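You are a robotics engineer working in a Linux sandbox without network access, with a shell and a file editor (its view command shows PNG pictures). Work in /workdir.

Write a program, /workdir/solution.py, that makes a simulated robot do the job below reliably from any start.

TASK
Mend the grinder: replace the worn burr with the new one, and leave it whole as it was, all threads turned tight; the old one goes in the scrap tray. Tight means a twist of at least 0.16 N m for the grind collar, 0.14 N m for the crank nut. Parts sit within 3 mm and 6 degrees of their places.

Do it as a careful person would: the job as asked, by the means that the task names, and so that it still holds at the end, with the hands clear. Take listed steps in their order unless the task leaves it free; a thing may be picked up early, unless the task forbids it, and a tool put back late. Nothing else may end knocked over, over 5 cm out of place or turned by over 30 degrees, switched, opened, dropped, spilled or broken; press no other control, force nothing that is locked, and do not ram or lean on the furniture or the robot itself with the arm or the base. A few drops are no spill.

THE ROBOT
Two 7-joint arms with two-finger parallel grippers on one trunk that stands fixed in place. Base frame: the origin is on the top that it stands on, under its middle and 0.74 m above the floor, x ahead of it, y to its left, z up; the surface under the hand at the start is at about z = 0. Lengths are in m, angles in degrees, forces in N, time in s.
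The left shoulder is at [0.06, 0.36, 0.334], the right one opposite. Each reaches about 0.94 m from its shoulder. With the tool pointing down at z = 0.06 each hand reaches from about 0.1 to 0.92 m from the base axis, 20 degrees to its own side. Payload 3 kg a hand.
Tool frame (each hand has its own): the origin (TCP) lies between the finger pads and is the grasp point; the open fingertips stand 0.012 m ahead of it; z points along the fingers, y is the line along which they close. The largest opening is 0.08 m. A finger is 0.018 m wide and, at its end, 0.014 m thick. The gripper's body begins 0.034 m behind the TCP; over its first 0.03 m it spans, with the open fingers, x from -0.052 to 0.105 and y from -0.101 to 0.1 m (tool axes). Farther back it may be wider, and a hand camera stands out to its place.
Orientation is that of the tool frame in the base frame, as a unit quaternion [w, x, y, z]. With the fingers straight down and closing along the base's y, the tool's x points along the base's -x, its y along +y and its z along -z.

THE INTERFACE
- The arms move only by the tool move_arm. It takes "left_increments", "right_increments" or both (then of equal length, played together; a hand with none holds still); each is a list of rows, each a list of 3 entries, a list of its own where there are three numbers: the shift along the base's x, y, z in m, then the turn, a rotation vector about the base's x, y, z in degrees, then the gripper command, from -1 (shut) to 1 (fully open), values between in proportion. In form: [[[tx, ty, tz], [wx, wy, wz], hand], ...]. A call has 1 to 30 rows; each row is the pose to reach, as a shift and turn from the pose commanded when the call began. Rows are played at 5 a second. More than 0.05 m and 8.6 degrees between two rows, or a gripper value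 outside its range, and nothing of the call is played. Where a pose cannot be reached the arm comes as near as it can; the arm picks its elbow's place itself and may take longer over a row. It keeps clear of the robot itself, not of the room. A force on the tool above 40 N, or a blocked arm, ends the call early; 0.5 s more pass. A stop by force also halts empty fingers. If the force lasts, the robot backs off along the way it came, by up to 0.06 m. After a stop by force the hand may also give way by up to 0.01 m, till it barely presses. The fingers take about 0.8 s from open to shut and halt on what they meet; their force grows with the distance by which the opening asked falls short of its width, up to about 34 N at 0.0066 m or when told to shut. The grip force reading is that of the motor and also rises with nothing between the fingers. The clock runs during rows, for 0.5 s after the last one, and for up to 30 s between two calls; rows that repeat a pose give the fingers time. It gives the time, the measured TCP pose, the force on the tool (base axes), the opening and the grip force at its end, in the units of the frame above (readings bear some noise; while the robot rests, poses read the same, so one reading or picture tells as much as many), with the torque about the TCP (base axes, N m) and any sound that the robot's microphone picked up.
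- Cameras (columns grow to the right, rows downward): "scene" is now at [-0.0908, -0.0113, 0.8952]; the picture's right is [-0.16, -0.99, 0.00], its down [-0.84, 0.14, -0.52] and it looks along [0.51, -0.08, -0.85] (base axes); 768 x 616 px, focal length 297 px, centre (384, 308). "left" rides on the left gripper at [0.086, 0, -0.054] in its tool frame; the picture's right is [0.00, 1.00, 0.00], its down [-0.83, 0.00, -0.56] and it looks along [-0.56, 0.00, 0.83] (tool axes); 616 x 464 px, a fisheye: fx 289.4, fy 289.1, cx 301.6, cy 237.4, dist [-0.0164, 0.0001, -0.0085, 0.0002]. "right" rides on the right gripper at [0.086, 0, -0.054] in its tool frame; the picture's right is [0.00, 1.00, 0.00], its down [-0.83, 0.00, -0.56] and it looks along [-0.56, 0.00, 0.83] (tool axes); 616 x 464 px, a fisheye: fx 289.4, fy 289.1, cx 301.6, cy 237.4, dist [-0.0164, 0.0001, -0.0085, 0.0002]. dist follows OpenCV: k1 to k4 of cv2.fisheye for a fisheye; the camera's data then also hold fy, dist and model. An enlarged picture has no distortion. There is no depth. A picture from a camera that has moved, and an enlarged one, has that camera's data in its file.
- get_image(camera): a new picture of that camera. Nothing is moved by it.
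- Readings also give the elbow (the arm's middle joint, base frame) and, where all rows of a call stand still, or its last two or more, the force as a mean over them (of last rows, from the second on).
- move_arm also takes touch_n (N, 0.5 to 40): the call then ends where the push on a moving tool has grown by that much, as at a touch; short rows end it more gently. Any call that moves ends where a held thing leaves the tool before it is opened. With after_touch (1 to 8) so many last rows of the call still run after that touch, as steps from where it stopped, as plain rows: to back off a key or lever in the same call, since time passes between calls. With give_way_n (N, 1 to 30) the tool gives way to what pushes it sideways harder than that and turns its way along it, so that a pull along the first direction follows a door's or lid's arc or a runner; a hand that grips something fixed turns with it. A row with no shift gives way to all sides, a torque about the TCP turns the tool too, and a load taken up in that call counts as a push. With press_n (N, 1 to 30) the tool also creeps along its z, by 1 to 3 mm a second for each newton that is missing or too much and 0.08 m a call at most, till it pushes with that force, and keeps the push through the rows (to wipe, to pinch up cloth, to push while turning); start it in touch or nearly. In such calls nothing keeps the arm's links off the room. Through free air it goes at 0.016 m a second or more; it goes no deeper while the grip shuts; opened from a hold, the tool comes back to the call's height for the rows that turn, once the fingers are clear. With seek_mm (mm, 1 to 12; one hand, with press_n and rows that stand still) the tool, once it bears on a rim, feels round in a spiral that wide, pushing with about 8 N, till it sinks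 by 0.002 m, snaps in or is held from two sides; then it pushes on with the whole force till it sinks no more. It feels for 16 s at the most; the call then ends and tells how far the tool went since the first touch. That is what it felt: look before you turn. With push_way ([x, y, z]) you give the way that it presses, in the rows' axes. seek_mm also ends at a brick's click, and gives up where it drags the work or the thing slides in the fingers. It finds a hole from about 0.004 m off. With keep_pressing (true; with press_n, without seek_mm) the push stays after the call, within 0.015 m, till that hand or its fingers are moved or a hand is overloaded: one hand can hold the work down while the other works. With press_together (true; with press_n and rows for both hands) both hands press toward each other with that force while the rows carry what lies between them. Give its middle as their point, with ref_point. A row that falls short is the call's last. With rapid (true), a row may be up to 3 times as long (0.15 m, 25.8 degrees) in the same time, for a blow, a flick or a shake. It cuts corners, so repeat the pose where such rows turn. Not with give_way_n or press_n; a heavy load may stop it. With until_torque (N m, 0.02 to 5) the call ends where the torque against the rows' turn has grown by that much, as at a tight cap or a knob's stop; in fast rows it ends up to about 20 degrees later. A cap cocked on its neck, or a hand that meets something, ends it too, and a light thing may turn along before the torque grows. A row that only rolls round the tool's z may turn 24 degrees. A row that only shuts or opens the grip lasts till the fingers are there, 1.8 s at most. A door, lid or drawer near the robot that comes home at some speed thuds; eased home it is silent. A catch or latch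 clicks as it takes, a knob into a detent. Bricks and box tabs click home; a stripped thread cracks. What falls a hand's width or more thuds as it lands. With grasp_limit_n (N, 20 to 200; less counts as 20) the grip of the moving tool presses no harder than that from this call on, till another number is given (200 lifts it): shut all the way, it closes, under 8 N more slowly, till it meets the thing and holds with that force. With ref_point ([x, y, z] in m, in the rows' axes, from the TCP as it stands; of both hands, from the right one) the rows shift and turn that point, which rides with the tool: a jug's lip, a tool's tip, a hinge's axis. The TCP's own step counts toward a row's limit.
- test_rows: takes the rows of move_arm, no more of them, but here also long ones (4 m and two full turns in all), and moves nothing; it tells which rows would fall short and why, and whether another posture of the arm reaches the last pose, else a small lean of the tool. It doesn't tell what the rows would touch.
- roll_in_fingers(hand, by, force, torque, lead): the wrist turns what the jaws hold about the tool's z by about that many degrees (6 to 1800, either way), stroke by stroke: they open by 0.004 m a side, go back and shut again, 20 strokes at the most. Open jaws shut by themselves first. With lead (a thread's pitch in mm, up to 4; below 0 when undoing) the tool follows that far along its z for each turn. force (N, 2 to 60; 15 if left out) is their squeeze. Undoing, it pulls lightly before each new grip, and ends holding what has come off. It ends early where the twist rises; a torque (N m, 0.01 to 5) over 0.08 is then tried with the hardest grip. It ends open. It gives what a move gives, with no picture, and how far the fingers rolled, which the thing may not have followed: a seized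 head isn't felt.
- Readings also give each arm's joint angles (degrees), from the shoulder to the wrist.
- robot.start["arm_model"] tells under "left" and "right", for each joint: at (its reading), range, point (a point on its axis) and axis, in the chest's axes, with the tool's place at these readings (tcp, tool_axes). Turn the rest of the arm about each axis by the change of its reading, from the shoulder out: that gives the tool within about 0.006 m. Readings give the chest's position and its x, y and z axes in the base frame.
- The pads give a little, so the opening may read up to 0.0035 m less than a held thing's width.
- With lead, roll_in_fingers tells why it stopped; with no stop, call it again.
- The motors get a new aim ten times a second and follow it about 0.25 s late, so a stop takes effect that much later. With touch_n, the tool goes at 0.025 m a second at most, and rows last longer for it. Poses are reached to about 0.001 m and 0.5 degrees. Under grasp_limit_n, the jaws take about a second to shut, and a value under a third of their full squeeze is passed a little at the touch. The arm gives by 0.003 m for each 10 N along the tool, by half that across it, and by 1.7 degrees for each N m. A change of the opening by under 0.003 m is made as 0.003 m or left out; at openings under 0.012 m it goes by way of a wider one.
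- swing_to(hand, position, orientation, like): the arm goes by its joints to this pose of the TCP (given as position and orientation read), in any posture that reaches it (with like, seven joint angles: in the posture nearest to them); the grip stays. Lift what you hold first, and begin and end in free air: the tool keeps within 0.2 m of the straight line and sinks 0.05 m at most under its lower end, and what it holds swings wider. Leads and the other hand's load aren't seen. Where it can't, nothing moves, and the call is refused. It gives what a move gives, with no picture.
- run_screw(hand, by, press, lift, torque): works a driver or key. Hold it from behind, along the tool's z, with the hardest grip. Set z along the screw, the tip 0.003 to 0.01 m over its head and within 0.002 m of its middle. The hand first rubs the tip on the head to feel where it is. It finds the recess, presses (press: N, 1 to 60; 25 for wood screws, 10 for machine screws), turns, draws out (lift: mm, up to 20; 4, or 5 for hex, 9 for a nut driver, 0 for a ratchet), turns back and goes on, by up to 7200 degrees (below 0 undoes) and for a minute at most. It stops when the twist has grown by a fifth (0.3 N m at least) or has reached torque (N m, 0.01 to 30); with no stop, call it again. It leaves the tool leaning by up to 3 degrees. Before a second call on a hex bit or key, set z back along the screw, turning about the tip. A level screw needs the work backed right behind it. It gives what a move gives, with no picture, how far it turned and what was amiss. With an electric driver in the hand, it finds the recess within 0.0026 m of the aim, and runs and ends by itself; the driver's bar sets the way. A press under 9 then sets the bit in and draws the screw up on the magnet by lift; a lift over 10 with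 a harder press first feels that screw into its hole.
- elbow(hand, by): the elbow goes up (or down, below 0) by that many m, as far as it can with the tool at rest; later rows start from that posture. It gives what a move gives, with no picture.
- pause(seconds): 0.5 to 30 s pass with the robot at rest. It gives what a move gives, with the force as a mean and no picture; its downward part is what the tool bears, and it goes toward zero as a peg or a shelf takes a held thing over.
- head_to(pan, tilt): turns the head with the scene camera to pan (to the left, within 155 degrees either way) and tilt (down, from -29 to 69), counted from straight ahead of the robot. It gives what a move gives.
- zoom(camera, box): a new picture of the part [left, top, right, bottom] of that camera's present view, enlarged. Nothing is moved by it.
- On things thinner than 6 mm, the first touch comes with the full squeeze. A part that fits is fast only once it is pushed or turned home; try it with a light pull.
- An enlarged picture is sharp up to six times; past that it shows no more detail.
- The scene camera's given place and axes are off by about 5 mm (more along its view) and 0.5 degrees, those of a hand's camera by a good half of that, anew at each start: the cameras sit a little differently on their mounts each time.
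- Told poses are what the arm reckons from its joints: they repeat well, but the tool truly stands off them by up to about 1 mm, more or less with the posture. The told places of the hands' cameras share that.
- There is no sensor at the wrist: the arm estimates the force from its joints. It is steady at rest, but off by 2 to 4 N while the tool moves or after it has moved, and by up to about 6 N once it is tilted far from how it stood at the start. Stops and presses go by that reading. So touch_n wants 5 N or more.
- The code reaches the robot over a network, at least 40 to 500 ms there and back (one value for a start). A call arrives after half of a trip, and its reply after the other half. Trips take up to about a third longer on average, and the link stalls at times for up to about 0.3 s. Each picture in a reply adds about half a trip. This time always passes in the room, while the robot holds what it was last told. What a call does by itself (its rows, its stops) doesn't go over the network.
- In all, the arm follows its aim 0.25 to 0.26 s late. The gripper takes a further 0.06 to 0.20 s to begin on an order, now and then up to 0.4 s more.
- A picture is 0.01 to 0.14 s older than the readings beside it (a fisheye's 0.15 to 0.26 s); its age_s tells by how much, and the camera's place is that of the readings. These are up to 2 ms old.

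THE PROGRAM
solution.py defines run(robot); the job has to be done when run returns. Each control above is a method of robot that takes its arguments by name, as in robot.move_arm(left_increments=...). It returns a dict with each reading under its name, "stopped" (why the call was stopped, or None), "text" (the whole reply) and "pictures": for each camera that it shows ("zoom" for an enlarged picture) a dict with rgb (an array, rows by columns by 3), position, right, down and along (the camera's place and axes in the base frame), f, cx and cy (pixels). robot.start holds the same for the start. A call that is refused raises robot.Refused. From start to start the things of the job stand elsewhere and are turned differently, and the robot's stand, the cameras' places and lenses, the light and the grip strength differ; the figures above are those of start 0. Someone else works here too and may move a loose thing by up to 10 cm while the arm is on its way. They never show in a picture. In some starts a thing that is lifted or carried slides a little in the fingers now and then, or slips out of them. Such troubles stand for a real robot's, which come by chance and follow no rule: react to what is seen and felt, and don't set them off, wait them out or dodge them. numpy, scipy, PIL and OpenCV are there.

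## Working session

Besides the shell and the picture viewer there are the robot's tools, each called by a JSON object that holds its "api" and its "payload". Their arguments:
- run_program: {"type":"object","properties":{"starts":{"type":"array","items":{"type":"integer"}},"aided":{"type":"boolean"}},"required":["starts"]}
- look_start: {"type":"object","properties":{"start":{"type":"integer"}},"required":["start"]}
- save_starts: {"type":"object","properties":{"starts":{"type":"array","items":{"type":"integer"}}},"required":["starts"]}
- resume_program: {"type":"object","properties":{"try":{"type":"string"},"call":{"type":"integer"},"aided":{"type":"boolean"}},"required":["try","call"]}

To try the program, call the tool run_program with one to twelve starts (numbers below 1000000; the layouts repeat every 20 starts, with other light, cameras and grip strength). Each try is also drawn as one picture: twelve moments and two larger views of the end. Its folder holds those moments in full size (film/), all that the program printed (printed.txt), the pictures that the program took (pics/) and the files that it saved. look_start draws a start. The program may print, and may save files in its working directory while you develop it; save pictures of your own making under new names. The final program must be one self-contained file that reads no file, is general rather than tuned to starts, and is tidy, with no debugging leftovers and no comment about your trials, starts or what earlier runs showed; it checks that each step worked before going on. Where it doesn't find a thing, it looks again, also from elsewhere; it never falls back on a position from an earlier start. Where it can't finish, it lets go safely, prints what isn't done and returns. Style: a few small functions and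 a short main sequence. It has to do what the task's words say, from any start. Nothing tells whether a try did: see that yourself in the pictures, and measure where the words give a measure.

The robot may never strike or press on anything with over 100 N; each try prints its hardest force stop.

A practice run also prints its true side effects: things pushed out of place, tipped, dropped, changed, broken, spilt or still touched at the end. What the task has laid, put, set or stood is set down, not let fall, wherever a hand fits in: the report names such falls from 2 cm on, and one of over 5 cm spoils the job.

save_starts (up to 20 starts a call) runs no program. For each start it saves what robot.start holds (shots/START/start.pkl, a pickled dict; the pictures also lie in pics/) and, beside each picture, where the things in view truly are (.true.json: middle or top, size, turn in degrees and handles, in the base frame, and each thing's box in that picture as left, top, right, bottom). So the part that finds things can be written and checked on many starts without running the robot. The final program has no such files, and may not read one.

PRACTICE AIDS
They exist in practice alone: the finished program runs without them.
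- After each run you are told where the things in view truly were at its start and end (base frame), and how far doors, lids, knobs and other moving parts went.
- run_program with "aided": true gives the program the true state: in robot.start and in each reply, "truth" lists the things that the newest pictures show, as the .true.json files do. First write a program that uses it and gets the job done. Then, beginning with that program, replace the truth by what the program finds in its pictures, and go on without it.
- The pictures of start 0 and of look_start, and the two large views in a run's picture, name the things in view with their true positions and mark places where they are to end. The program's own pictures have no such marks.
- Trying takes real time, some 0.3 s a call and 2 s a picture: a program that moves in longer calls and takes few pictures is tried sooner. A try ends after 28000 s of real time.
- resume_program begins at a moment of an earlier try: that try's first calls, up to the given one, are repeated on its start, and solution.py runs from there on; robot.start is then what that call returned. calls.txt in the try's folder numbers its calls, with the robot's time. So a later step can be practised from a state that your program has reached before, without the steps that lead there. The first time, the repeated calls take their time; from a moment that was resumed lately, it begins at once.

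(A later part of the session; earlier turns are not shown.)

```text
truly, at the start (base frame, m): new burr middle [0.406, -0.209, 0.052], turned 168.0 degrees; hopper cover middle [0.37, -0.1, 0.155], turned -90.0 degrees; grinder crank middle [0.37, -0.138, 0.188], turned -90.0 degrees; grind collar middle [0.37, -0.1, 0.101], turned -90.0 degrees; copper hopper middle [0.37, -0.1, 0.131], turned -90.0 degrees; crank nut middle [0.37, -0.1, 0.189], turned -90.0 degrees; mill scrap top [0.448, 0.116, 0.004], turned -80.0 degrees; leaflet middle [0.651, -0.429, 0.133], turned -94.0 degrees
truly, at the end (base frame, m): new burr middle [0.37, -0.1, 0.128], turned -150.0 degrees; hopper cover middle [0.37, -0.1, 0.155], turned -90.0 degrees; grinder crank middle [0.37, -0.138, 0.188], turned -90.0 degrees; grind collar middle [0.37, -0.1, 0.101], turned -81.0 degrees; copper hopper middle [0.37, -0.1, 0.131], turned -90.0 degrees; crank nut middle [0.37, -0.1, 0.189], turned 58.0 degrees; worn burr middle [0.448, 0.116, 0.056], turned -111.0 degrees; mill scrap top [0.448, 0.116, 0.004], turned -80.0 degrees; scrap tray middle [0.448, 0.116, 0.018], turned -80.0 degrees
6, 0.02, 0.008], -71.0, 0, [0.0, 0.016]) tcp [0.2602 0.0196 0.0156] [82.2415  0.    ] gap 0.0432
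 565.6 grip crank nut 0.024 [0.2603 0.0194 0.0155] [ 1.4 -0.3 -0.3] 44.9
 565.6 SEE gripped crank nut ([0.261, 0.02, 0.008], -71.0, 0, [0.0, 0.016]) tcp [0.2603 0.0194 0.0155] [82.2415  0.    ] gap 0.024
 566.8 SEE lifted crank nut ([0.26, 0.019, 0.058], -71.0, 0, [0.05, 0.066]) tcp [0.26   0.0193 0.0653] [82.2415  0.    ] gap 0.024
 572.3 SEE over post crank nut ([0.37, -0.1, 0.215], 57.0, 0, [0.207, 0.223]) tcp [ 0.3704 -0.1     0.2226] [210.   0.] gap 0.024
 574.3 insert crank nut high by -0.0003 [ 0.3698 -0.1001  0.2022] [-0.4  0.4  1.8]
 574.3 SEE inserted crank nut ([0.37, -0.1, 0.195], 61.0, 0, [0.187, 0.203]) tcp [ 0.3698 -0.1001  0.2022] [210.   0.] gap 0.0234
 577.3 stroke 0 z 0.0000 [-5.4  0.   4.7] [0.0, 0.05, 0.09] 0.0234 -20.0
 584.9 stroke 1 z -0.0001 [-3.8  0.2  0.6] [0.03, 0.09, -0.12] 0.0243 -20.0
 592.0 stroke 2 z -0.0002 [-0.6  0.9 -0.3] [-0.03, 0.15, 0.02] 0.0234 -20.0
 599.2 stroke 3 z -0.0002 [-3.1  0.7  0.3] [0.15, 0.12, -0.03] 0.024 -20.0
 607.1 stroke 4 z -0.0000 [-1.3  5.3  0.8] [-0.12, 0.31, 0.08] 0.024 -20.0
 614.8 stroke 5 z -0.0001 [ 0.2  1.5 -0.4] [-0.09, 0.12, -0.04] 0.0234 -20.0
 621.2 stroke 6 z 0.0002 [-4.   1.4  1.5] [-0.09, 0.2, 0.12] 0.0243 -20.0
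 630.0 stroke 7 z 0.0000 [-0.3  1.  -1. ] [-0.1, 0.09, 0.06] 0.0234 -20.0
 639.6 stroke 8 z 0.0003 [-1.9 -1.6  1.9] [0.3, 0.13, -0.08] 0.024 -20.0
 646.3    reply stopped in row 11 (right hand): the torque grew by the amount asked; t [] [ 0.37   -0.1001  0.1963] [ 0.1 -0.1  0. ]
 646.3 stroke 9 z 0.0004 [ 0.1 -0.1  0. ] [0.0, -0.12, -0.04] 0.0243 116.81506798419821
 647.7 proof 0.29 lag 0.7 0.0243
 647.7 SEE proof crank nut ([0.37, -0.1, 0.189], 58.0, 0, [0.181, 0.197]) tcp [ 0.3699 -0.1     0.1963] [114.4951   0.1584] gap 0.0243
 652.5    reply stopped in row 3 (right hand): the torque grew by the amount asked; th [] [ 0.37   -0.0998  0.1968] [0.4 1.3 1. ]
 652.5 stroke 10 z 0.0009 [0.4 1.3 1. ] [-0.13, 0.17, 0.06] 0.0234 200.9786975203325
 653.9 proof 0.65 lag 0.8 0.0234
 653.9 SEE proof crank nut ([0.37, -0.1, 0.189], 58.0, 0, [0.181, 0.197]) tcp [ 0.37   -0.0998  0.1969] [198.7551   0.226 ] gap 0.0234
 656.3 SEE released crank nut ([0.37, -0.1, 0.189], 58.0, 0, [0.181, 0.197]) tcp [ 0.3696 -0.1003  0.247 ] [198.7551   0.226 ] gap 0.0442
 661.2 SEE end grinder crank ([0.37, -0.138, 0.188], -90.0, 3, [0.163, 0.213]) tcp [ 0.3701 -0.1     0.2998] [90. 45.] gap 0.0442
 661.2 DONE

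start 6: the program ran to its end; ended at 655 s after 494 calls; force stops 0; side effects: none; picture: runs/019_start6/film.png
truly, at the start (base frame, m): new burr middle [0.117, -0.19, 0.052], turned -101.0 degrees; hopper cover middle [0.32, -0.05, 0.155], turned -90.0 degrees; grinder crank middle [0.32, -0.088, 0.188], turned -90.0 degrees; grind collar middle [0.32, -0.05, 0.101], turned -90.0 degrees; copper hopper middle [0.32, -0.05, 0.131], turned -90.0 degrees; crank nut middle [0.32, -0.05, 0.189], turned -90.0 degrees; mill scrap top [0.365, 0.181, 0.004], turned -118.0 degrees; leaflet middle [0.535, -0.283, 0.133], turned -99.0 degrees; scrap tray middle [0.365, 0.181, 0.018], turned -118.0 degrees
truly, at the end (base frame, m): hopper cover middle [0.32, -0.05, 0.155], turned -90.0 degrees; grinder crank middle [0.319, -0.088, 0.188], turned -92.0 degrees; grind collar middle [0.32, -0.05, 0.101], turned 156.0 degrees; copper hopper middle [0.32, -0.05, 0.131], turned -78.0 degrees; crank nut middle [0.32, -0.05, 0.189], turned -138.0 degrees; worn burr middle [0.364, 0.181, 0.056], turned -110.0 degrees; mill scrap top [0.365, 0.181, 0.004], turned -118.0 degrees; scrap tray middle [0.365, 0.181, 0.018], turned -118.0 degrees; leaflet middle [0.535, -0.283, 0.133], turned -99.0 degrees
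231
 550.9 SEE released grinder crank ([0.318, -0.089, 0.188], -92.0, 5, [0.162, 0.214]) tcp [ 0.3195 -0.0501  0.234 ] [90. 45.] gap 0.043
 554.5 SEE loose crank nut ([0.2, 0.08, 0.008], -72.0, 0, [0.0, 0.016]) tcp [0.1999 0.08   0.065 ] [92.3499  0.    ] gap 0.043
 556.7 SEE between crank nut ([0.2, 0.08, 0.008], -72.0, 0, [0.0, 0.016]) tcp [0.1994 0.0797 0.0154] [92.3499  0.    ] gap 0.043
 558.2 grip crank nut 0.0241 [0.1996 0.0795 0.0156] [ 0.  -1.8  0.4] 42.5
 558.2 SEE gripped crank nut ([0.199, 0.08, 0.008], -72.0, 1, [0.0, 0.017]) tcp [0.1996 0.0795 0.0156] [92.3499  0.    ] gap 0.0241
 559.4 SEE lifted crank nut ([0.199, 0.081, 0.058], -72.0, 1, [0.05, 0.066]) tcp [0.1997 0.0797 0.0655] [92.3499  0.    ] gap 0.0241
 564.6 SEE over post crank nut ([0.32, -0.051, 0.215], 46.0, 2, [0.206, 0.223]) tcp [ 0.3205 -0.05    0.2225] [210.   0.] gap 0.0241
 566.4 insert crank nut high by 0.0016 [ 0.3201 -0.05    0.2041] [-0.6 -0.5  0. ]
 566.4 SEE inserted crank nut ([0.32, -0.05, 0.197], 45.0, 0, [0.189, 0.205]) tcp [ 0.3201 -0.05    0.2041] [210.   0.] gap 0.0241
 570.4 stroke 0 z -0.0008 [ 1.3  0.  -6. ] [0.06, 0.15, 0.03] 0.0241 -20.0
 578.9 stroke 1 z 0.0015 [ 2.6 -0.3 -1.7] [-0.01, -0.03, 0.08] 0.0231 -20.0
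 585.9 stroke 2 z 0.0005 [ 2.8 -1.5  0.1] [0.09, 0.0, 0.23] 0.0239 -20.0
 592.4 stroke 3 z 0.0011 [ 3.  -1.4 -0.5] [0.16, 0.0, -0.02] 0.0237 -20.0
 598.9 stroke 4 z 0.0009 [ 0.2 -0.7  0.2] [0.09, 0.09, 0.07] 0.0237 -20.0
 605.8 stroke 5 z 0.0010 [-0.9 -1.3 -0.6] [0.21, 0.04, 0.09] 0.0241 -20.0
 613.0 stroke 6 z 0.0013 [ 0.7 -0.3 -0.2] [0.11, 0.07, 0.12] 0.0231 -20.0
 620.6 stroke 7 z 0.0013 [ 3.7 -0.3 -0.7] [-0.06, -0.07, 0.12] 0.0239 -20.0
 631.1 stroke 8 z 0.0010 [-1.9 -1.5 -0.4] [0.13, -0.18, 0.07] 0.0237 -20.0
 640.8 stroke 9 z 0.0008 [ 1.2 -0.4 -1.2] [0.14, 0.0, 0.09] 0.0235 -20.0
 647.8    reply stopped in row 8 (right hand): the torque grew by the amount asked; th [] [ 0.3199 -0.0499  0.1986] [ 1.3  0.2 -0.1]
 647.8 stroke 10 z 0.0015 [ 1.3  0.2 -0.1] [-0.05, 0.09, 0.06] 0.0233 148.4240758725777
 649.1 proof 0.67 lag 1.0 0.0233
 649.1 SEE proof crank nut ([0.32, -0.05, 0.189], -138.0, 0, [0.181, 0.197]) tcp [ 0.3198 -0.0498  0.1986] [146.3929   0.1097] gap 0.0233
 651.5 SEE released crank nut ([0.32, -0.05, 0.189], -138.0, 0, [0.181, 0.197]) tcp [ 0.3193 -0.0497  0.2493] [146.3929   0.1097] gap 0.0443
 655.2 SEE end grinder crank ([0.319, -0.088, 0.188], -92.0, 3, [0.164, 0.213]) tcp [ 0.3206 -0.0503  0.3004] [90. 45.] gap 0.0443
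 655.2 DONE

start 7: the program ran to its end; ended at 228 s after 190 calls; force stops 0; side effects: none; picture: runs/019_start7/film.png
truly, at the start (base frame, m): new burr middle [0.275, 0.019, 0.052], turned -39.0 degrees; hopper cover middle [0.32, -0.05, 0.155], turned -90.0 degrees; grinder crank middle [0.32, -0.088, 0.188], turned -90.0 degrees; grind collar middle [0.32, -0.05, 0.101], turned -90.0 degrees; copper hopper middle [0.32, -0.05, 0.131], turned -90.0 degrees; crank nut middle [0.32, -0.05, 0.189], turned -90.0 degrees; worn burr middle [0.32, -0.05, 0.128], turned -90.0 degrees; mill scrap top [0.355, 0.25, 0.004], turned -88.0 degrees; leaflet middle [0.496, -0.336, 0.133], turned -82.0 degrees
truly, at the end (base frame, m): new burr middle [0.275, 0.019, 0.052], turned -39.0 degrees; grinding ring middle [0.32, -0.05, 0.091], turned -90.0 degrees; hopper cover middle [0.56, 0.001, 0.01], turned -104.0 degrees; grinder crank middle [0.457, -0.018, 0.021], turned -96.0 degrees; grind collar middle [0.32, -0.05, 0.101], turned -90.0 degrees; copper hopper middle [0.2, 0.08, 0.021], turned -28.0 degrees; crank nut middle [0.18, -0.12, 0.008], turned -88.0 degrees; worn burr middle [0.32, -0.05, 0.128], turned -90.0 degrees; mill scrap top [0.355, 0.25, 0.004], turned -88.0 degrees; scrap tray middle [0.355, 0.25, 0.018], turned -88.0 degrees
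4     0.12     0.0235 100.5377  45.    ]
 172.6 unreachable [  0.2      0.14     0.0235 154.3578  45.    ]
 172.6 unreachable [  0.18     0.14     0.0235 136.5043  45.    ]
 187.2 SEE carried hopper cover ([0.561, 0.0, 0.06], -104.0, 0, [0.05, 0.069]) tcp [0.5599 0.     0.0745] [75.7539 45.    ] gap 0.0558
 190.8 set down hopper cover [0.5604 0.0001 0.0234] expected [ 0.56    0.      0.0235 75.7539 45.    ]
 193.6 SEE parked hopper cover ([0.56, 0.001, 0.01], -104.0, 0, [0.0, 0.019]) tcp [0.5596 0.0001 0.0734] [75.7539 45.    ] gap 0.0768
 198.3 SEE mounted copper hopper ([0.32, -0.05, 0.131], -90.0, 0, [0.11, 0.152]) tcp [ 0.3198 -0.0503  0.225 ] [90. 45.] gap 0.0768
 202.5 grip copper hopper 0.0576 [ 0.3195 -0.0501  0.141 ] [ 1.8 -1.3 -2.4] 44.7
 202.5 SEE gripped copper hopper ([0.32, -0.05, 0.131], -90.0, 0, [0.11, 0.152]) tcp [ 0.3195 -0.0501  0.141 ] [90. 45.] gap 0.0576
 204.9    reply  ['heard: pop'] [ 0.3195 -0.0499  0.153 ] [ 1.3 -0.8 -2.5]
 206.4 SEE lifted copper hopper ([0.321, -0.051, 0.228], -90.0, 0, [0.207, 0.249]) tcp [ 0.3198 -0.0507  0.2378] [90. 45.] gap 0.0578
 206.4 unreachable [ 0.18    0.06    0.031  94.0546 45.    ]
 206.4 unreachable [ 0.18    0.08    0.031  94.7449 45.    ]
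 206.4 unreachable [ 0.2     0.08    0.031  92.3499 45.    ]
 206.4 unreachable [ 0.18    0.08    0.031  74.7449 45.    ]
 206.4 unreachable [ 0.2     0.1     0.031  73.0725 45.    ]
 206.4 unreachable [ 0.16    0.08    0.031  97.1957 45.    ]
 206.4 unreachable [ 0.18    0.1     0.031  75.3791 45.    ]
 206.4 unreachable [ 0.16    0.08    0.031  77.1957 45.    ]
 206.4 unreachable [  0.18     0.04     0.031  153.3008  45.    ]
 206.4 unreachable [  0.2      0.08     0.031  132.3499  45.    ]
 206.4 unreachable [  0.2      0.1      0.031  133.0725  45.    ]
 206.4 unreachable [  0.18     0.1      0.031  115.3791  45.    ]
 206.4 unreachable [  0.18     0.06     0.031  154.0546  45.    ]
 206.4 unreachable [ 0.16    0.1     0.031  97.7352 45.    ]
 206.4 unreachable [  0.18     0.08     0.031  154.7449  45.    ]
 217.4 SEE carried copper hopper ([0.2, 0.08, 0.071], -28.0, 0, [0.05, 0.092]) tcp [0.1994 0.0802 0.0806] [152.3499  45.    ] gap 0.0578
 221.1 set down copper hopper [0.199  0.08   0.0308] expected [  0.2      0.08     0.031  152.3499  45.    ]
 223.8 SEE parked copper hopper ([0.2, 0.08, 0.021], -28.0, 0, [0.0, 0.042]) tcp [0.1998 0.08   0.081 ] [152.3499  45.    ] gap 0.0778
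 227.5 TROUBLE the arm did not get to [ 0.32  -0.05   0.225 30.    45.   ]

start 8: the program ran to its end; ended at 721 s after 479 calls; force stops 0; side effects: none; picture: runs/019_start8/film.png
truly, at the start (base frame, m): new burr middle [0.282, -0.133, 0.052], turned -174.0 degrees; hopper cover middle [0.42, -0.1, 0.155], turned -90.0 degrees; grinder crank middle [0.42, -0.138, 0.188], turned -90.0 degrees; grind collar middle [0.42, -0.1, 0.101], turned -90.0 degrees; copper hopper middle [0.42, -0.1, 0.131], turned -90.0 degrees; crank nut middle [0.42, -0.1, 0.189], turned -90.0 degrees; mill scrap top [0.543, 0.21, 0.004], turned -90.0 degrees; leaflet middle [0.632, -0.412, 0.133], turned -79.0 degrees; scrap tray middle [0.543, 0.21, 0.018], turned -90.0 degrees
truly, at the end (base frame, m): new burr middle [0.42, -0.1, 0.128], turned 149.0 degrees; hopper cover middle [0.42, -0.1, 0.155], turned -100.0 degrees; grinder crank middle [0.419, -0.138, 0.188], turned -92.0 degrees; grind collar middle [0.42, -0.1, 0.101], turned -83.0 degrees; copper hopper middle [0.42, -0.1, 0.131], turned -100.0 degrees; crank nut middle [0.42, -0.1, 0.189], turned 61.0 degrees; worn burr middle [0.543, 0.209, 0.056], turned -110.0 degrees; mill scrap top [0.543, 0.21, 0.004], turned -90.0 degrees; leaflet middle [0.632, -0.412, 0.133], turned -79.0 degrees; scrap tray middle [0.543, 0.21, 0.018], turned -90.0 degrees
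98 0.0665] [88.3675  0.    ] gap 0.0236
 615.6 SEE over post crank nut ([0.42, -0.1, 0.214], 61.0, 0, [0.206, 0.222]) tcp [ 0.42   -0.1002  0.2221] [210.   0.] gap 0.0236
 618.1 insert crank nut high by 0.0014 [ 0.4198 -0.0995  0.2039] [ 0.2  0.  -1. ]
 618.1 SEE inserted crank nut ([0.42, -0.1, 0.195], 63.0, 0, [0.187, 0.203]) tcp [ 0.4198 -0.0995  0.2039] [210.   0.] gap 0.0232
 621.9 stroke 0 z 0.0001 [0.  0.4 1.9] [0.04, 0.15, 0.02] 0.0232 -20.0
 628.0    reply stopped in row 3 (right hand): the torque grew by the amount asked; th [] [ 0.4194 -0.0993  0.2032] [-0.2 -0.8 -2.3]
 628.0 stroke 1 z 0.0006 [-0.2 -0.8 -2.3] [0.21, 0.02, 0.03] 0.0241 158.90916759446824
 629.5 proof 0.04 lag 0.1 0.0241
 629.5 SEE proof crank nut ([0.42, -0.1, 0.194], 139.0, 0, [0.186, 0.202]) tcp [ 0.4194 -0.0994  0.2032] [155.9875  -0.2648] gap 0.0241
 636.2 stroke 2 z 0.0002 [-0.8 -1.9 -1. ] [0.1, 0.05, 0.09] 0.0232 -20.0
 645.3 stroke 3 z -0.0004 [-1.2 -0.9 -1.5] [0.32, 0.02, 0.01] 0.0241 -20.0
 652.8 stroke 4 z -0.0002 [ 0.2  0.4 -0.5] [0.0, 0.25, -0.1] 0.0238 -20.0
 660.1 stroke 5 z 0.0004 [-0.2 -0.1 -2. ] [0.09, 0.14, 0.0] 0.0232 -20.0
 669.0 stroke 6 z -0.0002 [-0.8 -0.5 -1.7] [0.25, -0.12, -0.03] 0.0241 -20.0
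 677.2 stroke 7 z -0.0004 [ 0.3 -0.3 -1.3] [0.16, -0.01, -0.18] 0.0236 -20.0
 686.8 stroke 8 z 0.0000 [ 3.8 -0.1 -1.1] [-0.07, 0.24, 0.01] 0.024 -20.0
 696.7 stroke 9 z -0.0001 [-0.9 -0.9 -1.5] [0.1, 0.1, -0.07] 0.0241 -20.0
 703.1    reply stopped in row 5 (right hand): the torque grew by the amount asked; th [] [ 0.42   -0.0997  0.1976] [ 0.1  0.  -1.2]
 703.1 stroke 10 z 0.0007 [ 0.1  0.  -1.2] [0.21, -0.04, -0.15] 0.0232 170.9399770703922
 704.6 proof 0.08 lag 0.6 0.0232
 704.6 SEE proof crank nut ([0.42, -0.1, 0.189], 61.0, 0, [0.181, 0.197]) tcp [ 0.42   -0.0997  0.1976] [168.522    0.4561] gap 0.0232
 709.7    reply stopped in row 2 (right hand): the torque grew by the amount asked; th [] [ 0.42   -0.0997  0.1972] [ 1.6  1.3 -1.8]
 709.7 stroke 11 z 0.0010 [ 1.6  1.3 -1.8] [-0.19, 0.2, 0.05] 0.0234 205.18187684882582
 711.2 proof 0.47 lag 0.7 0.0232
 711.2 SEE proof crank nut ([0.42, -0.1, 0.189], 61.0, 0, [0.181, 0.197]) tcp [ 0.42   -0.0996  0.1972] [202.8446  -0.1123] gap 0.0232
 714.5 SEE released crank nut ([0.42, -0.1, 0.189], 61.0, 0, [0.181, 0.197]) tcp [ 0.4202 -0.1001  0.2473] [202.8446  -0.1123] gap 0.0442
 720.2 SEE end grinder crank ([0.419, -0.138, 0.188], -92.0, 3, [0.163, 0.213]) tcp [ 0.4203 -0.0996  0.3001] [90. 45.] gap 0.0442
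 720.2 DONE

start 9: the program ran to its end; ended at 793 s after 479 calls; force stops 1, the hardest at 40 N; side effects: none; picture: runs/019_start9/film.png
truly, at the start (base frame, m): new burr middle [0.118, -0.193, 0.052], turned 59.0 degrees; hopper cover middle [0.37, -0.05, 0.155], turned -90.0 degrees; grinder crank middle [0.37, -0.088, 0.188], turned -90.0 degrees; grind collar middle [0.37, -0.05, 0.101], turned -90.0 degrees; copper hopper middle [0.37, -0.05, 0.131], turned -90.0 degrees; crank nut middle [0.37, -0.05, 0.189], turned -90.0 degrees; mill scrap top [0.505, 0.149, 0.004], turned -94.0 degrees; leaflet middle [0.564, -0.331, 0.133], turned -92.0 degrees
truly, at the end (base frame, m): new burr middle [0.37, -0.05, 0.128], turned 31.0 degrees; hopper cover middle [0.371, -0.05, 0.155], turned -89.0 degrees; grinder crank middle [0.371, -0.089, 0.188], turned -89.0 degrees; grind collar middle [0.37, -0.05, 0.101], turned -86.0 degrees; copper hopper middle [0.37, -0.05, 0.131], turned -92.0 degrees; crank nut middle [0.24, -0.14, 0.008], turned -94.0 degrees; worn burr middle [0.505, 0.148, 0.056], turned -112.0 degrees; mill scrap top [0.505, 0.149, 0.004], turned -94.0 degrees; leaflet middle [0.564, -0.331, 0.133], turned -92.0 degrees; scrap tray middle [0.505, 0.149, 0.018], turned -94.0 degrees
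[0.2407 0.0391 0.0659] [2.8 1.9 1.6]
 759.7 SEE loose grinder crank ([0.238, 0.003, 0.021], -94.0, 2, [-0.003, 0.045]) tcp [0.2407 0.0391 0.0659] [85.7723 45.    ] gap 0.0441
 762.3    reply  ['stops so far: 1, the hardest at 40 N'] [0.2409 0.0402 0.0665] [2.2 0.2 3.2]
 764.0    reply  ['stops so far: 1, the hardest at 40 N'] [0.2414 0.0401 0.0164] [0.3 1.1 6.4]
 764.0 SEE between grinder crank ([0.238, 0.003, 0.021], -94.0, 2, [-0.003, 0.045]) tcp [0.2414 0.0401 0.0164] [85.7723 45.    ] gap 0.0441
 767.3    reply  ['stops so far: 1, the hardest at 40 N'] [0.2413 0.0401 0.0166] [0.6 0.9 6.3]
 767.3 grip grinder crank 0.023 [0.2413 0.0401 0.0166] [0.6 0.9 6.3] 36.3
 767.3 SEE gripped grinder crank ([0.238, 0.003, 0.021], -95.0, 2, [-0.003, 0.045]) tcp [0.2413 0.0401 0.0166] [85.7723 45.    ] gap 0.023
 770.0    reply  ['stops so far: 1, the hardest at 40 N'] [0.2413 0.0399 0.0673] [ 0.1 -0.4  2.2]
 770.0 SEE lifted grinder crank ([0.238, 0.003, 0.071], -95.0, 2, [0.047, 0.095]) tcp [0.2413 0.0399 0.0673] [85.7723 45.    ] gap 0.023
 773.4    reply  ['stops so far: 1, the hardest at 40 N'] [0.2418 0.04   0.2236] [1.7 1.3 3.2]
 775.4    reply  ['stops so far: 1, the hardest at 40 N'] [ 0.371  -0.0516  0.223 ] [1.9 0.2 2.8]
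 775.4 SEE over post grinder crank ([0.37, -0.089, 0.227], -91.0, 3, [0.203, 0.251]) tcp [ 0.371  -0.0516  0.223 ] [90. 45.] gap 0.023
 779.6    reply stopped in row 2 (right hand): the force on the tool changed by as muc ['stops so far: 1, the hardest at 40 N'] [ 0.3703 -0.0507  0.1843] [ 3.3 -1.8  3.9]
 779.6 insert grinder crank high by -0.0002 [ 0.3703 -0.0507  0.1843] [ 3.3 -1.8  3.9]
 779.6 SEE inserted grinder crank ([0.37, -0.088, 0.189], -91.0, 1, [0.166, 0.213]) tcp [ 0.3703 -0.0507  0.1843] [90. 45.] gap 0.023
 782.8    reply  ['stops so far: 1, the hardest at 40 N'] [ 0.3704 -0.0507  0.1843] [ 3.6 -1.6  3.6]
 784.2    reply  ['stops so far: 1, the hardest at 40 N'] [ 0.3704 -0.051   0.2345] [0.2 0.5 1.7]
 784.2 SEE released grinder crank ([0.371, -0.089, 0.188], -89.0, 5, [0.162, 0.214]) tcp [ 0.3704 -0.051   0.2345] [90. 45.] gap 0.0433
 787.4    reply  ['stops so far: 1, the hardest at 40 N'] [ 0.3708 -0.0511  0.2545] [ 1.9 -0.6  3.1]
 789.8    reply  ['stops so far: 1, the hardest at 40 N'] [ 0.2405 -0.1409  0.2547] [1.  2.7 2.8]
 792.2    reply  ['stops so far: 1, the hardest at 40 N'] [ 0.241  -0.1406  0.0738] [2.3 0.9 2.6]
 792.2 TROUBLE the arm did not get to [ 2.4000e-01 -1.4000e-01  6.6000e-02  7.0711e+01  0.0000e+00]

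start 10: the program ran to its end; ended at 676 s after 470 calls; force stops 1, the hardest at 40 N; side effects: none; picture: runs/019_start10/film.png
truly, at the start (base frame, m): new burr middle [0.359, 0.065, 0.052], turned -89.0 degrees; hopper cover middle [0.27, 0.05, 0.155], turned -90.0 degrees; grinder crank middle [0.27, 0.012, 0.188], turned -90.0 degrees; grind collar middle [0.27, 0.05, 0.101], turned -90.0 degrees; copper hopper middle [0.27, 0.05, 0.131], turned -90.0 degrees; crank nut middle [0.27, 0.05, 0.189], turned -90.0 degrees; mill scrap top [0.371, 0.292, 0.004], turned -78.0 degrees; leaflet middle [0.505, -0.241, 0.133], turned -76.0 degrees; scrap tray middle [0.371, 0.292, 0.018], turned -78.0 degrees
truly, at the end (base frame, m): new burr middle [0.27, 0.05, 0.128], turned -30.0 degrees; hopper cover middle [0.27, 0.05, 0.155], turned -90.0 degrees; grinder crank middle [0.27, 0.012, 0.188], turned -90.0 degrees; grind collar middle [0.27, 0.05, 0.101], turned -98.0 degrees; copper hopper middle [0.27, 0.05, 0.131], turned -90.0 degrees; crank nut middle [0.27, 0.05, 0.189], turned -169.0 degrees; worn burr middle [0.371, 0.291, 0.056], turned -108.0 degrees; mill scrap top [0.371, 0.292, 0.004], turned -78.0 degrees; scrap tray middle [0.371, 0.292, 0.018], turned -78.0 degrees; leaflet middle [0.505, -0.241, 0.133], turned -76.0 degrees
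 1, the hardest at 40 N'] [0.2693 0.0501 0.2016] [-2.7 -1.6 -0.3]
 623.1 stroke 5 z 0.0010 [-2.7 -1.6 -0.3] [0.06, -0.1, 0.15] 0.0239 -20.0
 627.5    reply  ['stops so far: 1, the hardest at 40 N'] [0.2706 0.0501 0.2015] [ 0.4 -1.5  1.7]
 630.6    reply  ['stops so far: 1, the hardest at 40 N'] [0.2694 0.0499 0.2009] [-1.9 -2.4  2.4]
 630.6 stroke 6 z 0.0010 [-1.9 -2.4  2.4] [0.06, 0.09, 0.15] 0.0232 -20.0
 635.2    reply  ['stops so far: 1, the hardest at 40 N'] [0.2705 0.05   0.2009] [ 0.3 -1.6 -1.4]
 638.0    reply  ['stops so far: 1, the hardest at 40 N'] [0.2696 0.0498 0.2003] [-3.6 -2.   1.2]
 638.0 stroke 7 z 0.0010 [-3.6 -2.   1.2] [0.0, -0.13, 0.1] 0.0239 -20.0
 642.1    reply  ['stops so far: 1, the hardest at 40 N'] [0.2708 0.0501 0.2002] [ 1.4  0.3 -0.7]
 649.8    reply  ['stops so far: 1, the hardest at 40 N'] [0.2694 0.0499 0.1996] [-2.9  0.5  1.5]
 649.8 stroke 8 z 0.0009 [-2.9  0.5  1.5] [-0.16, -0.01, 0.1] 0.0238 -20.0
 654.6    reply  ['stops so far: 1, the hardest at 40 N'] [0.2708 0.0503 0.1994] [ 3.6 -1.  -0.7]
 659.8    reply  ['stops so far: 1, the hardest at 40 N'] [0.2692 0.0502 0.1989] [-1.7 -1.6  0.7]
 659.8 stroke 9 z 0.0009 [-1.7 -1.6  0.7] [0.05, 0.08, 0.0] 0.0232 -20.0
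 665.0    reply  ['stops so far: 1, the hardest at 40 N'] [0.2708 0.0502 0.1991] [ 4.5 -0.1  0.4]
 667.9    reply stopped in row 11 (right hand): the torque grew by the amount asked; t ['stops so far: 1, the hardest at 40 N'] [0.27   0.05   0.1988] [ 2.3 -1.6 -0.1]
 667.9 stroke 10 z 0.0014 [ 2.3 -1.6 -0.1] [0.27, 0.15, 0.2] 0.0234 114.4948696549169
 669.3    reply  ['stops so far: 1, the hardest at 40 N'] [0.2699 0.0501 0.1988] [0.7 0.7 0.6]
 669.3 proof 0.51 lag 0.7 0.0236
 669.3 SEE proof crank nut ([0.27, 0.05, 0.189], -169.0, 0, [0.181, 0.197]) tcp [0.2699 0.0501 0.1988] [112.1753   0.3492] gap 0.0236
 670.9    reply  ['stops so far: 1, the hardest at 40 N'] [0.27   0.0501 0.1987] [ 0.9 -1.   0.6]
 672.0    reply  ['stops so far: 1, the hardest at 40 N'] [0.2695 0.05   0.2488] [ 0.9 -1.4  0. ]
 672.0 SEE released crank nut ([0.27, 0.05, 0.189], -169.0, 0, [0.181, 0.197]) tcp [0.2695 0.05   0.2488] [112.1753   0.3492] gap 0.0435
 673.6    reply  ['stops so far: 1, the hardest at 40 N'] [0.2697 0.0495 0.2999] [-0.2 -0.4 -1.1]
 675.6    reply  ['stops so far: 1, the hardest at 40 N'] [0.2698 0.0496 0.2999] [ 1.1  0.5 -0.7]
 675.6 SEE end grinder crank ([0.27, 0.012, 0.188], -90.0, 3, [0.164, 0.213]) tcp [0.2698 0.0496 0.2999] [90. 45.] gap 0.0435
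 675.6 DONE

start 11: the program ran to its end; ended at 762 s after 474 calls; force stops 0; side effects: none; picture: runs/019_start11/film.png
truly, at the start (base frame, m): new burr middle [0.339, 0.004, 0.052], turned 167.0 degrees; hopper cover middle [0.27, -0.05, 0.155], turned -90.0 degrees; grinder crank middle [0.27, -0.088, 0.188], turned -90.0 degrees; grind collar middle [0.27, -0.05, 0.101], turned -90.0 degrees; copper hopper middle [0.27, -0.05, 0.131], turned -90.0 degrees; crank nut middle [0.27, -0.05, 0.189], turned -90.0 degrees; mill scrap top [0.322, 0.268, 0.004], turned -80.0 degrees; leaflet middle [0.54, -0.382, 0.133], turned -92.0 degrees
truly, at the end (base frame, m): new burr middle [0.27, -0.05, 0.128], turned -150.0 degrees; hopper cover middle [0.27, -0.05, 0.155], turned -90.0 degrees; grinder crank middle [0.27, -0.088, 0.188], turned -91.0 degrees; grind collar middle [0.27, -0.05, 0.101], turned -84.0 degrees; copper hopper middle [0.27, -0.05, 0.131], turned -90.0 degrees; crank nut middle [0.27, -0.05, 0.189], turned 52.0 degrees; worn burr middle [0.322, 0.267, 0.056], turned -111.0 degrees; mill scrap top [0.322, 0.268, 0.004], turned -80.0 degrees; scrap tray middle [0.322, 0.268, 0.018], turned -80.0 degrees
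[0.18, 0.079, 0.008], -83.0, 0, [0.0, 0.016]) tcp [0.1797 0.0794 0.015 ] [74.7449  0.    ] gap 0.043
 653.2 grip crank nut 0.0243 [0.1798 0.0792 0.0153] [0.1 0.5 0.8] 41.4
 653.2 SEE gripped crank nut ([0.18, 0.079, 0.008], -83.0, 0, [0.0, 0.016]) tcp [0.1798 0.0792 0.0153] [74.7449  0.    ] gap 0.0243
 655.3 SEE lifted crank nut ([0.18, 0.078, 0.058], -83.0, 0, [0.05, 0.066]) tcp [0.1797 0.0786 0.0654] [74.7449  0.    ] gap 0.0243
 662.2 SEE over post crank nut ([0.269, -0.05, 0.215], 52.0, 0, [0.207, 0.223]) tcp [ 0.2697 -0.0503  0.2224] [210.   0.] gap 0.0243
 665.0 insert crank nut high by -0.0001 [ 0.2701 -0.05    0.2024] [0.  0.6 1.5]
 665.0 SEE inserted crank nut ([0.27, -0.05, 0.195], 53.0, 0, [0.187, 0.203]) tcp [ 0.2701 -0.05    0.2024] [210.   0.] gap 0.0243
 669.5 stroke 0 z 0.0000 [1.8 0.6 5.2] [-0.14, 0.3, 0.13] 0.0243 -20.0
 677.0 stroke 1 z 0.0002 [4.5 1.7 0.3] [-0.13, 0.2, 0.26] 0.024 -20.0
 685.1 stroke 2 z 0.0003 [3.4 0.7 0.4] [-0.13, 0.12, 0.06] 0.0235 -20.0
 692.8 stroke 3 z 0.0003 [ 2.9  1.8 -0.1] [-0.17, 0.16, 0.08] 0.0243 -20.0
 700.8 stroke 4 z -0.0001 [ 3.9  1.5 -0.7] [-0.23, 0.1, 0.15] 0.0235 -20.0
 710.0 stroke 5 z 0.0002 [3.4 0.6 0.1] [-0.18, 0.09, 0.03] 0.024 -20.0
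 717.2 stroke 6 z 0.0006 [ 3.3  0.6 -0.1] [-0.21, 0.16, 0.21] 0.024 -20.0
 724.2 stroke 7 z 0.0009 [ 3.2 -0.4 -1.5] [-0.17, 0.25, 0.18] 0.0232 -20.0
 735.2 stroke 8 z 0.0005 [ 3.3 -0.4 -0.2] [-0.22, 0.16, 0.11] 0.024 -20.0
 742.8    reply stopped in row 9 (right hand): the torque grew by the amount asked; th [] [ 0.2696 -0.0491  0.1971] [ 0.2 -0.1  0.1]
 742.8 stroke 9 z 0.0011 [ 0.2 -0.1  0.1] [-0.07, 0.13, -0.06] 0.0232 127.38233215097023
 744.4 proof 0.26 lag 0.7 0.0232
 744.4 SEE proof crank nut ([0.27, -0.05, 0.189], 54.0, 0, [0.181, 0.197]) tcp [ 0.2696 -0.0491  0.1971] [125.0753   0.2074] gap 0.0232
 750.3    reply stopped in row 4 (right hand): the torque grew by the amount asked; th [] [ 0.2704 -0.0498  0.1973] [ 0.8  1.  -0.9]
 750.3 stroke 10 z 0.0014 [ 0.8  1.  -0.9] [-0.13, 0.24, 0.22] 0.0232 193.09817015159763
 751.9 proof 0.62 lag 0.5 0.0235
 751.9 SEE proof crank nut ([0.27, -0.05, 0.189], 51.0, 0, [0.181, 0.197]) tcp [ 0.2703 -0.0498  0.1974] [190.5547   0.1035] gap 0.0235
 755.2 SEE released crank nut ([0.27, -0.05, 0.189], 52.0, 0, [0.181, 0.197]) tcp [ 0.27   -0.0504  0.2475] [190.5547   0.1035] gap 0.0445
 761.1 SEE end grinder crank ([0.27, -0.088, 0.188], -91.0, 3, [0.164, 0.213]) tcp [ 0.2704 -0.0495  0.2997] [90. 45.] gap 0.0445
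 761.1 DONE

start 12: the program ran to its end; ended at 680 s after 478 calls; force stops 0; side effects: none; picture: runs/019_start12/film.png
truly, at the start (base frame, m): new burr middle [0.28, -0.087, 0.052], turned -126.0 degrees; hopper cover middle [0.42, -0.05, 0.155], turned -90.0 degrees; grinder crank middle [0.42, -0.088, 0.188], turned -90.0 degrees; grind collar middle [0.42, -0.05, 0.101], turned -90.0 degrees; copper hopper middle [0.42, -0.05, 0.131], turned -90.0 degrees; crank nut middle [0.42, -0.05, 0.189], turned -90.0 degrees; worn burr middle [0.42, -0.05, 0.128], turned -90.0 degrees; mill scrap top [0.368, 0.233, 0.004], turned -82.0 degrees; leaflet middle [0.6, -0.373, 0.133], turned -99.0 degrees
truly, at the end (base frame, m): new burr middle [0.42, -0.05, 0.128], turned -151.0 degrees; hopper cover middle [0.42, -0.05, 0.155], turned -100.0 degrees; grinder crank middle [0.42, -0.088, 0.188], turned -90.0 degrees; grind collar middle [0.42, -0.05, 0.101], turned -153.0 degrees; copper hopper middle [0.42, -0.05, 0.131], turned -80.0 degrees; crank nut middle [0.42, -0.05, 0.189], turned 62.0 degrees; worn burr middle [0.369, 0.233, 0.056], turned -111.0 degrees; mill scrap top [0.368, 0.233, 0.004], turned -82.0 degrees; scrap tray middle [0.368, 0.233, 0.018], turned -82.0 degrees; leaflet middle [0.6, -0.373, 0.133], turned -99.0 degrees
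167, 0.212]) tcp [ 0.4194 -0.0512  0.1839] [89.8808 44.6411] gap 0.0232
 579.7 SEE released grinder crank ([0.42, -0.088, 0.188], -90.0, 5, [0.162, 0.214]) tcp [ 0.4189 -0.0516  0.2345] [89.8808 44.6411] gap 0.0432
 583.9 SEE loose crank nut ([0.521, 0.08, 0.008], -61.0, 0, [0.0, 0.016]) tcp [0.5201 0.0796 0.0653] [93.727  0.   ] gap 0.0432
 586.5 SEE between crank nut ([0.521, 0.08, 0.008], -61.0, 0, [0.0, 0.016]) tcp [0.5211 0.0805 0.0153] [93.727  0.   ] gap 0.0432
 588.4 grip crank nut 0.0241 [0.5211 0.0802 0.0153] [-1.3 -0.1 -0.9] 40.1
 588.4 SEE gripped crank nut ([0.522, 0.08, 0.008], -60.0, 1, [0.0, 0.016]) tcp [0.5211 0.0802 0.0153] [93.727  0.   ] gap 0.0241
 590.0 SEE lifted crank nut ([0.522, 0.079, 0.058], -60.0, 1, [0.05, 0.066]) tcp [0.521  0.0795 0.0646] [93.727  0.   ] gap 0.0241
 595.6 SEE over post crank nut ([0.42, -0.05, 0.215], 56.0, 1, [0.206, 0.223]) tcp [ 0.42   -0.0498  0.2223] [210.   0.] gap 0.0241
 597.9 insert crank nut high by -0.0005 [ 0.4199 -0.0497  0.202 ] [-0.3 -1.2  0.9]
 597.9 SEE inserted crank nut ([0.42, -0.05, 0.195], 57.0, 0, [0.187, 0.203]) tcp [ 0.4199 -0.0497  0.202 ] [210.   0.] gap 0.0241
 602.2 stroke 0 z 0.0000 [-1.7 -1.3  3.7] [0.18, -0.03, 0.0] 0.0241 -20.0
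 609.4 stroke 1 z -0.0000 [-0.6  0.3  0. ] [0.02, -0.02, 0.03] 0.0241 -20.0
 617.2 stroke 2 z -0.0001 [-4.4 -0.9 -0.1] [0.11, -0.17, 0.02] 0.0232 -20.0
 625.2 stroke 3 z 0.0003 [-0.7 -1.4 -0.7] [0.28, -0.07, -0.02] 0.0241 -20.0
 632.7 stroke 4 z 0.0005 [-2.2 -0.4 -0.9] [0.23, -0.27, -0.02] 0.0238 -20.0
 639.6 stroke 5 z 0.0008 [-1.3 -0.4 -0.2] [0.06, -0.2, 0.05] 0.0238 -20.0
 646.1 stroke 6 z 0.0006 [-0.2  0.1 -0.6] [0.1, -0.08, 0.04] 0.0241 -20.0
 653.7 stroke 7 z 0.0008 [-3.7 -1.6  2.8] [0.2, -0.1, -0.01] 0.0232 -20.0
 664.6 stroke 8 z 0.0000 [-0.4 -1.5 -0.9] [0.31, -0.01, 0.17] 0.0244 -20.0
 672.2    reply stopped in row 11 (right hand): the torque grew by the amount asked; t [] [ 0.4198 -0.0497  0.1967] [-0.5 -0.6 -0.3]
 672.2 stroke 9 z 0.0008 [-0.5 -0.6 -0.3] [0.33, -0.17, 0.08] 0.0241 114.08203256499706
 673.7 proof 0.35 lag 0.6 0.0241
 673.7 SEE proof crank nut ([0.42, -0.05, 0.189], 62.0, 0, [0.181, 0.197]) tcp [ 0.4198 -0.0497  0.1967] [111.6976   0.0949] gap 0.0241
 676.3 SEE released crank nut ([0.42, -0.05, 0.189], 62.0, 0, [0.181, 0.197]) tcp [ 0.4196 -0.0498  0.2478] [111.6976   0.0949] gap 0.0441
 679.9 SEE end grinder crank ([0.42, -0.088, 0.188], -90.0, 3, [0.163, 0.213]) tcp [ 0.4205 -0.0503  0.301 ] [90. 45.] gap 0.0441
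 679.9 DONE

start 13: the program ran to its end; ended at 322 s after 238 calls; force stops 1, the hardest at 40 N; side effects: none; picture: runs/019_start13/film.png
truly, at the start (base frame, m): new burr middle [0.301, -0.226, 0.052], turned 144.0 degrees; hopper cover middle [0.32, -0.1, 0.155], turned -90.0 degrees; grinder crank middle [0.32, -0.138, 0.188], turned -90.0 degrees; grind collar middle [0.32, -0.1, 0.101], turned -90.0 degrees; copper hopper middle [0.32, -0.1, 0.131], turned -90.0 degrees; crank nut middle [0.32, -0.1, 0.189], turned -90.0 degrees; mill scrap top [0.45, 0.061, 0.004], turned -102.0 degrees; leaflet middle [0.501, -0.396, 0.133], turned -96.0 degrees
truly, at the end (base frame, m): new burr middle [0.301, -0.226, 0.052], turned 144.0 degrees; grinding ring middle [0.56, -0.099, 0.015], turned -93.0 degrees; hopper cover middle [0.299, 0.14, 0.01], turned -76.0 degrees; grinder crank middle [0.209, -0.163, 0.021], turned -39.0 degrees; grind collar middle [0.139, 0.099, 0.017], turned -158.0 degrees; copper hopper middle [0.18, -0.041, 0.021], turned -50.0 degrees; crank nut middle [0.24, 0.06, 0.008], turned -85.0 degrees; worn burr middle [0.449, 0.06, 0.056], turned -104.0 degrees; mill scrap top [0.45, 0.061, 0.004], turned -102.0 degrees; leaflet middle [0.501, -0.396, 0.133], turned -96.0 degrees; scrap tray middle [0.45, 0.061, 0.018], turned -102.0 degrees
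[0.1398 0.0993 0.0309] expected [ 0.14    0.1     0.03   80.1342 45.    ]
 276.6 SEE parked grind collar ([0.139, 0.099, 0.017], -158.0, 0, [0.0, 0.034]) tcp [0.1395 0.0992 0.0801] [80.1342 45.    ] gap 0.078
 280.3 SEE mounted grinding ring ([0.32, -0.1, 0.091], -90.0, 0, [0.076, 0.106]) tcp [ 0.3198 -0.1009  0.2244] [90. 45.] gap 0.0619
 284.0 grip grinding ring 0.0406 [ 0.3201 -0.1     0.1109] [-1.3 -2.  -0.3] 40.8
 284.0 SEE gripped grinding ring ([0.32, -0.1, 0.091], -90.0, 0, [0.076, 0.106]) tcp [ 0.3201 -0.1     0.1109] [90. 45.] gap 0.0406
 286.9 SEE lifted grinding ring ([0.318, -0.099, 0.222], -90.0, 0, [0.207, 0.237]) tcp [ 0.3193 -0.0999  0.2415] [90. 45.] gap 0.0406
 291.0 SEE carried grinding ring ([0.559, -0.099, 0.065], -93.0, 0, [0.05, 0.08]) tcp [ 0.5598 -0.099   0.0851] [87.4744 45.    ] gap 0.0406
 293.6 set down grinding ring [ 0.5601 -0.0995  0.0345] expected [ 0.56   -0.1     0.035  87.4744 45.    ]
 296.0 SEE parked grinding ring ([0.56, -0.099, 0.015], -93.0, 0, [0.0, 0.03]) tcp [ 0.5598 -0.1005  0.085 ] [87.4744 45.    ] gap 0.0624
 299.6 SEE mounted worn burr ([0.32, -0.099, 0.128], -89.0, 0, [0.076, 0.18]) tcp [ 0.3197 -0.1003  0.2258] [90.  0.] gap 0.0364
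 302.6 grip worn burr 0.0156 [ 0.3202 -0.0996  0.1643] [ 4.5 -1.6 -1. ] 40.8
 302.6 SEE gripped worn burr ([0.32, -0.1, 0.128], -86.0, 0, [0.076, 0.18]) tcp [ 0.3202 -0.0996  0.1643] [90.  0.] gap 0.0156
 305.6 SEE lifted worn burr ([0.319, -0.1, 0.258], -85.0, 0, [0.206, 0.31]) tcp [ 0.3195 -0.1007  0.2949] [90.  0.] gap 0.0156
 305.6 tray {'name': 'mill scrap', 'top': [0.45, 0.061, 0.004], 'size': [0.144, 0.114], 'yaw': -102.0} Block(centre=array([0.45 , 0.061]), yaw=-102.0, half=(0.075, 0.06), radius=0.003, top=0.036, slope=0)
 309.3 SEE carried worn burr ([0.449, 0.061, 0.105], -105.0, 0, [0.053, 0.157]) tcp [0.4491 0.0609 0.1426] [70.  0.] gap 0.0156
 312.1 set down worn burr [0.4498 0.0619 0.0927] expected [ 0.45   0.061  0.092 70.     0.   ]
 314.2 SEE parked worn burr ([0.449, 0.06, 0.056], -104.0, 0, [0.004, 0.108]) tcp [0.4499 0.0605 0.1414] [70.  0.] gap 0.0356
 319.4 SEE loose new burr ([0.301, -0.226, 0.052], 144.0, 0, [0.0, 0.104]) tcp [ 0.3008 -0.2259  0.1381] [119.0748  45.    ] gap 0.0356
 321.6    reply stopped in row 2 (right hand): the force on the tool passed its limit  ['stops so far: 1, the hardest at 40 N'] [ 0.3011 -0.2265  0.1346] [ 1.1 -0.7  1.1]
 321.6 TROUBLE the arm did not get to [ 3.01000e-01 -2.26000e-01  8.80000e-02  1.19075e+02  4.50000e+01]
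```

```bash
cd /workdir
cat > dev/slides.py <<'E'
import re, sys, glob, numpy as np
for d in sys.argv[1:]:
    ref = {}
    for l in open(d + '/printed.txt'):
        m = re.match(r'\s*([\d.]+) SEE (gripped|lifted|carried|over post|inserted) ([a-z ]+) \((\[.*?\]), (\S+), (\d+), (\[.*?\])\) tcp \[(.*?)\] \[(.*?)\] gap (\S+)', l)
        if m:
            t, tag, name = m.group(1, 2, 3); c = np.array(eval(m.group(4))); tcp = np.array(m.group(8).split(), float); yaw = float(m.group(9).split()[0])
            a = np.radians(yaw); R = np.array([[np.cos(a), np.sin(a), 0], [-np.sin(a), np.cos(a), 0], [0, 0, 1]])
            rel = R @ (c - tcp); tilt = int(m.group(6))
            if tag == 'gripped': ref[name] = (rel, tilt)
            elif name in ref and tag != 'inserted' and (np.abs(rel - ref[name][0]).max() > 0.0019 or abs(tilt - ref[name][1]) > 2):
                print(d[-7:], t, tag, name, 'slide mm', np.round((rel - ref[name][0]) * 1000, 1), 'tilt', ref[name][1], tilt, 'gap', m.group(10))
        if re.search('MOVED|TROUBLE|passed its limit|left the tool|thud|NO PROOF', l): print(d[-7:], l.strip()[:170])
E
python3 dev/slides.py runs/019_start*; grep -h "insert \|pressed" runs/019_start*/printed.txt | grep -v reply | sed 's/ *\[.*//' | awk '{$1=""; print}' | sed 's/high by//' | awk '{v=$NF; $NF=""; a[$0]=a[$0]" "sprintf("%.1f",v*1000)} END{for(k in a) print k":"a[k]}'; grep -h "grip crank nut" runs/019_start*/printed.txt | awk '{print $NF}' | tr '\n' ' '
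```

```text
start10 312.2    reply stopped in row 1 (right hand): the force on the tool passed its limit  ['stops so far: 1, the hardest at 40 N'] [ 0.1    -0.18    0.0346] [ 1.7 -0.7 -0.8]
start13 321.6    reply stopped in row 2 (right hand): the force on the tool passed its limit  ['stops so far: 1, the hardest at 40 N'] [ 0.3011 -0.2265  0.1346] [ 1.1 -0.7  1.1]
start13 321.6 TROUBLE the arm did not get to [ 3.01000e-01 -2.26000e-01  8.80000e-02  1.19075e+02  4.50000e+01]
_start2 320.1    reply stopped in row 3 (right hand): the force on the tool passed its limit  ['stops so far: 1, the hardest at 40 N'] [ 0.3929 -0.121   0.1197] [0.3 0.9 1. ]
_start2 320.1 TROUBLE the arm did not get to [ 0.392 -0.12   0.088 85.863 45.   ]
_start3 138.5    reply stopped in row 10 (right hand): the held thing left the tool; the comm ['heard: thud'] [ 0.2785 -0.0166  0.2215] [-0.6 -0.4  0.5]
_start3 138.5 TROUBLE the arm did not get to [2.4000e-01 6.0000e-02 2.2200e-01 6.6801e+01 0.0000e+00]
_start4 570.0 NO PROOF
_start5 487.2 NO PROOF
_start7 227.5 TROUBLE the arm did not get to [ 0.32  -0.05   0.225 30.    45.   ]
_start9 149.4    reply stopped in row 1 (right hand): the force on the tool passed its limit  ['stops so far: 1, the hardest at 40 N'] [ 0.2399 -0.1399  0.0155] [ 0.7 -0.2  1.8]
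_start9 792.2 TROUBLE the arm did not get to [ 2.4000e-01 -1.4000e-01  6.6000e-02  7.0711e+01  0.0000e+00]
insert grinding ring : -0.3 -0.1 -0.4 0.1 -0.2 -0.3 -0.3 16.8 -0.2
insert grind collar : -0.0 -0.4 -0.1 -0.0 0.4 2.0 0.2 0.2
pressed, : 9.1 1.8 11.5 3.0 5.5 16.4 2.7
insert hopper cover : 0.2 0.0 -0.1 -0.3 -0.8 -0.3 0.1 5.9 -0.1
insert new burr : -0.1 -0.1 -0.7 -0.1 0.0 0.0 -0.2 0.3
insert copper hopper : 0.7 0.5 0.6 5.3 0.4 5.5 1.5 5.6 4.9 0.2 0.8 0.1
insert grinder crank : -0.3 -0.2 11.3 10.5 -0.6 11.5 11.5 -0.5 -0.9 -0.3 -0.8 -0.2
insert crank nut : 1.9 -0.1 -0.5 -0.4 -0.3 1.6 1.4
44.1 43.8 40.8 41.4 40.1 40.1 40.7 38.0 37.8 39.9 39.7 44.8 44.9 42.2 42.5 45.2 33.3 33.6 36.9 
```

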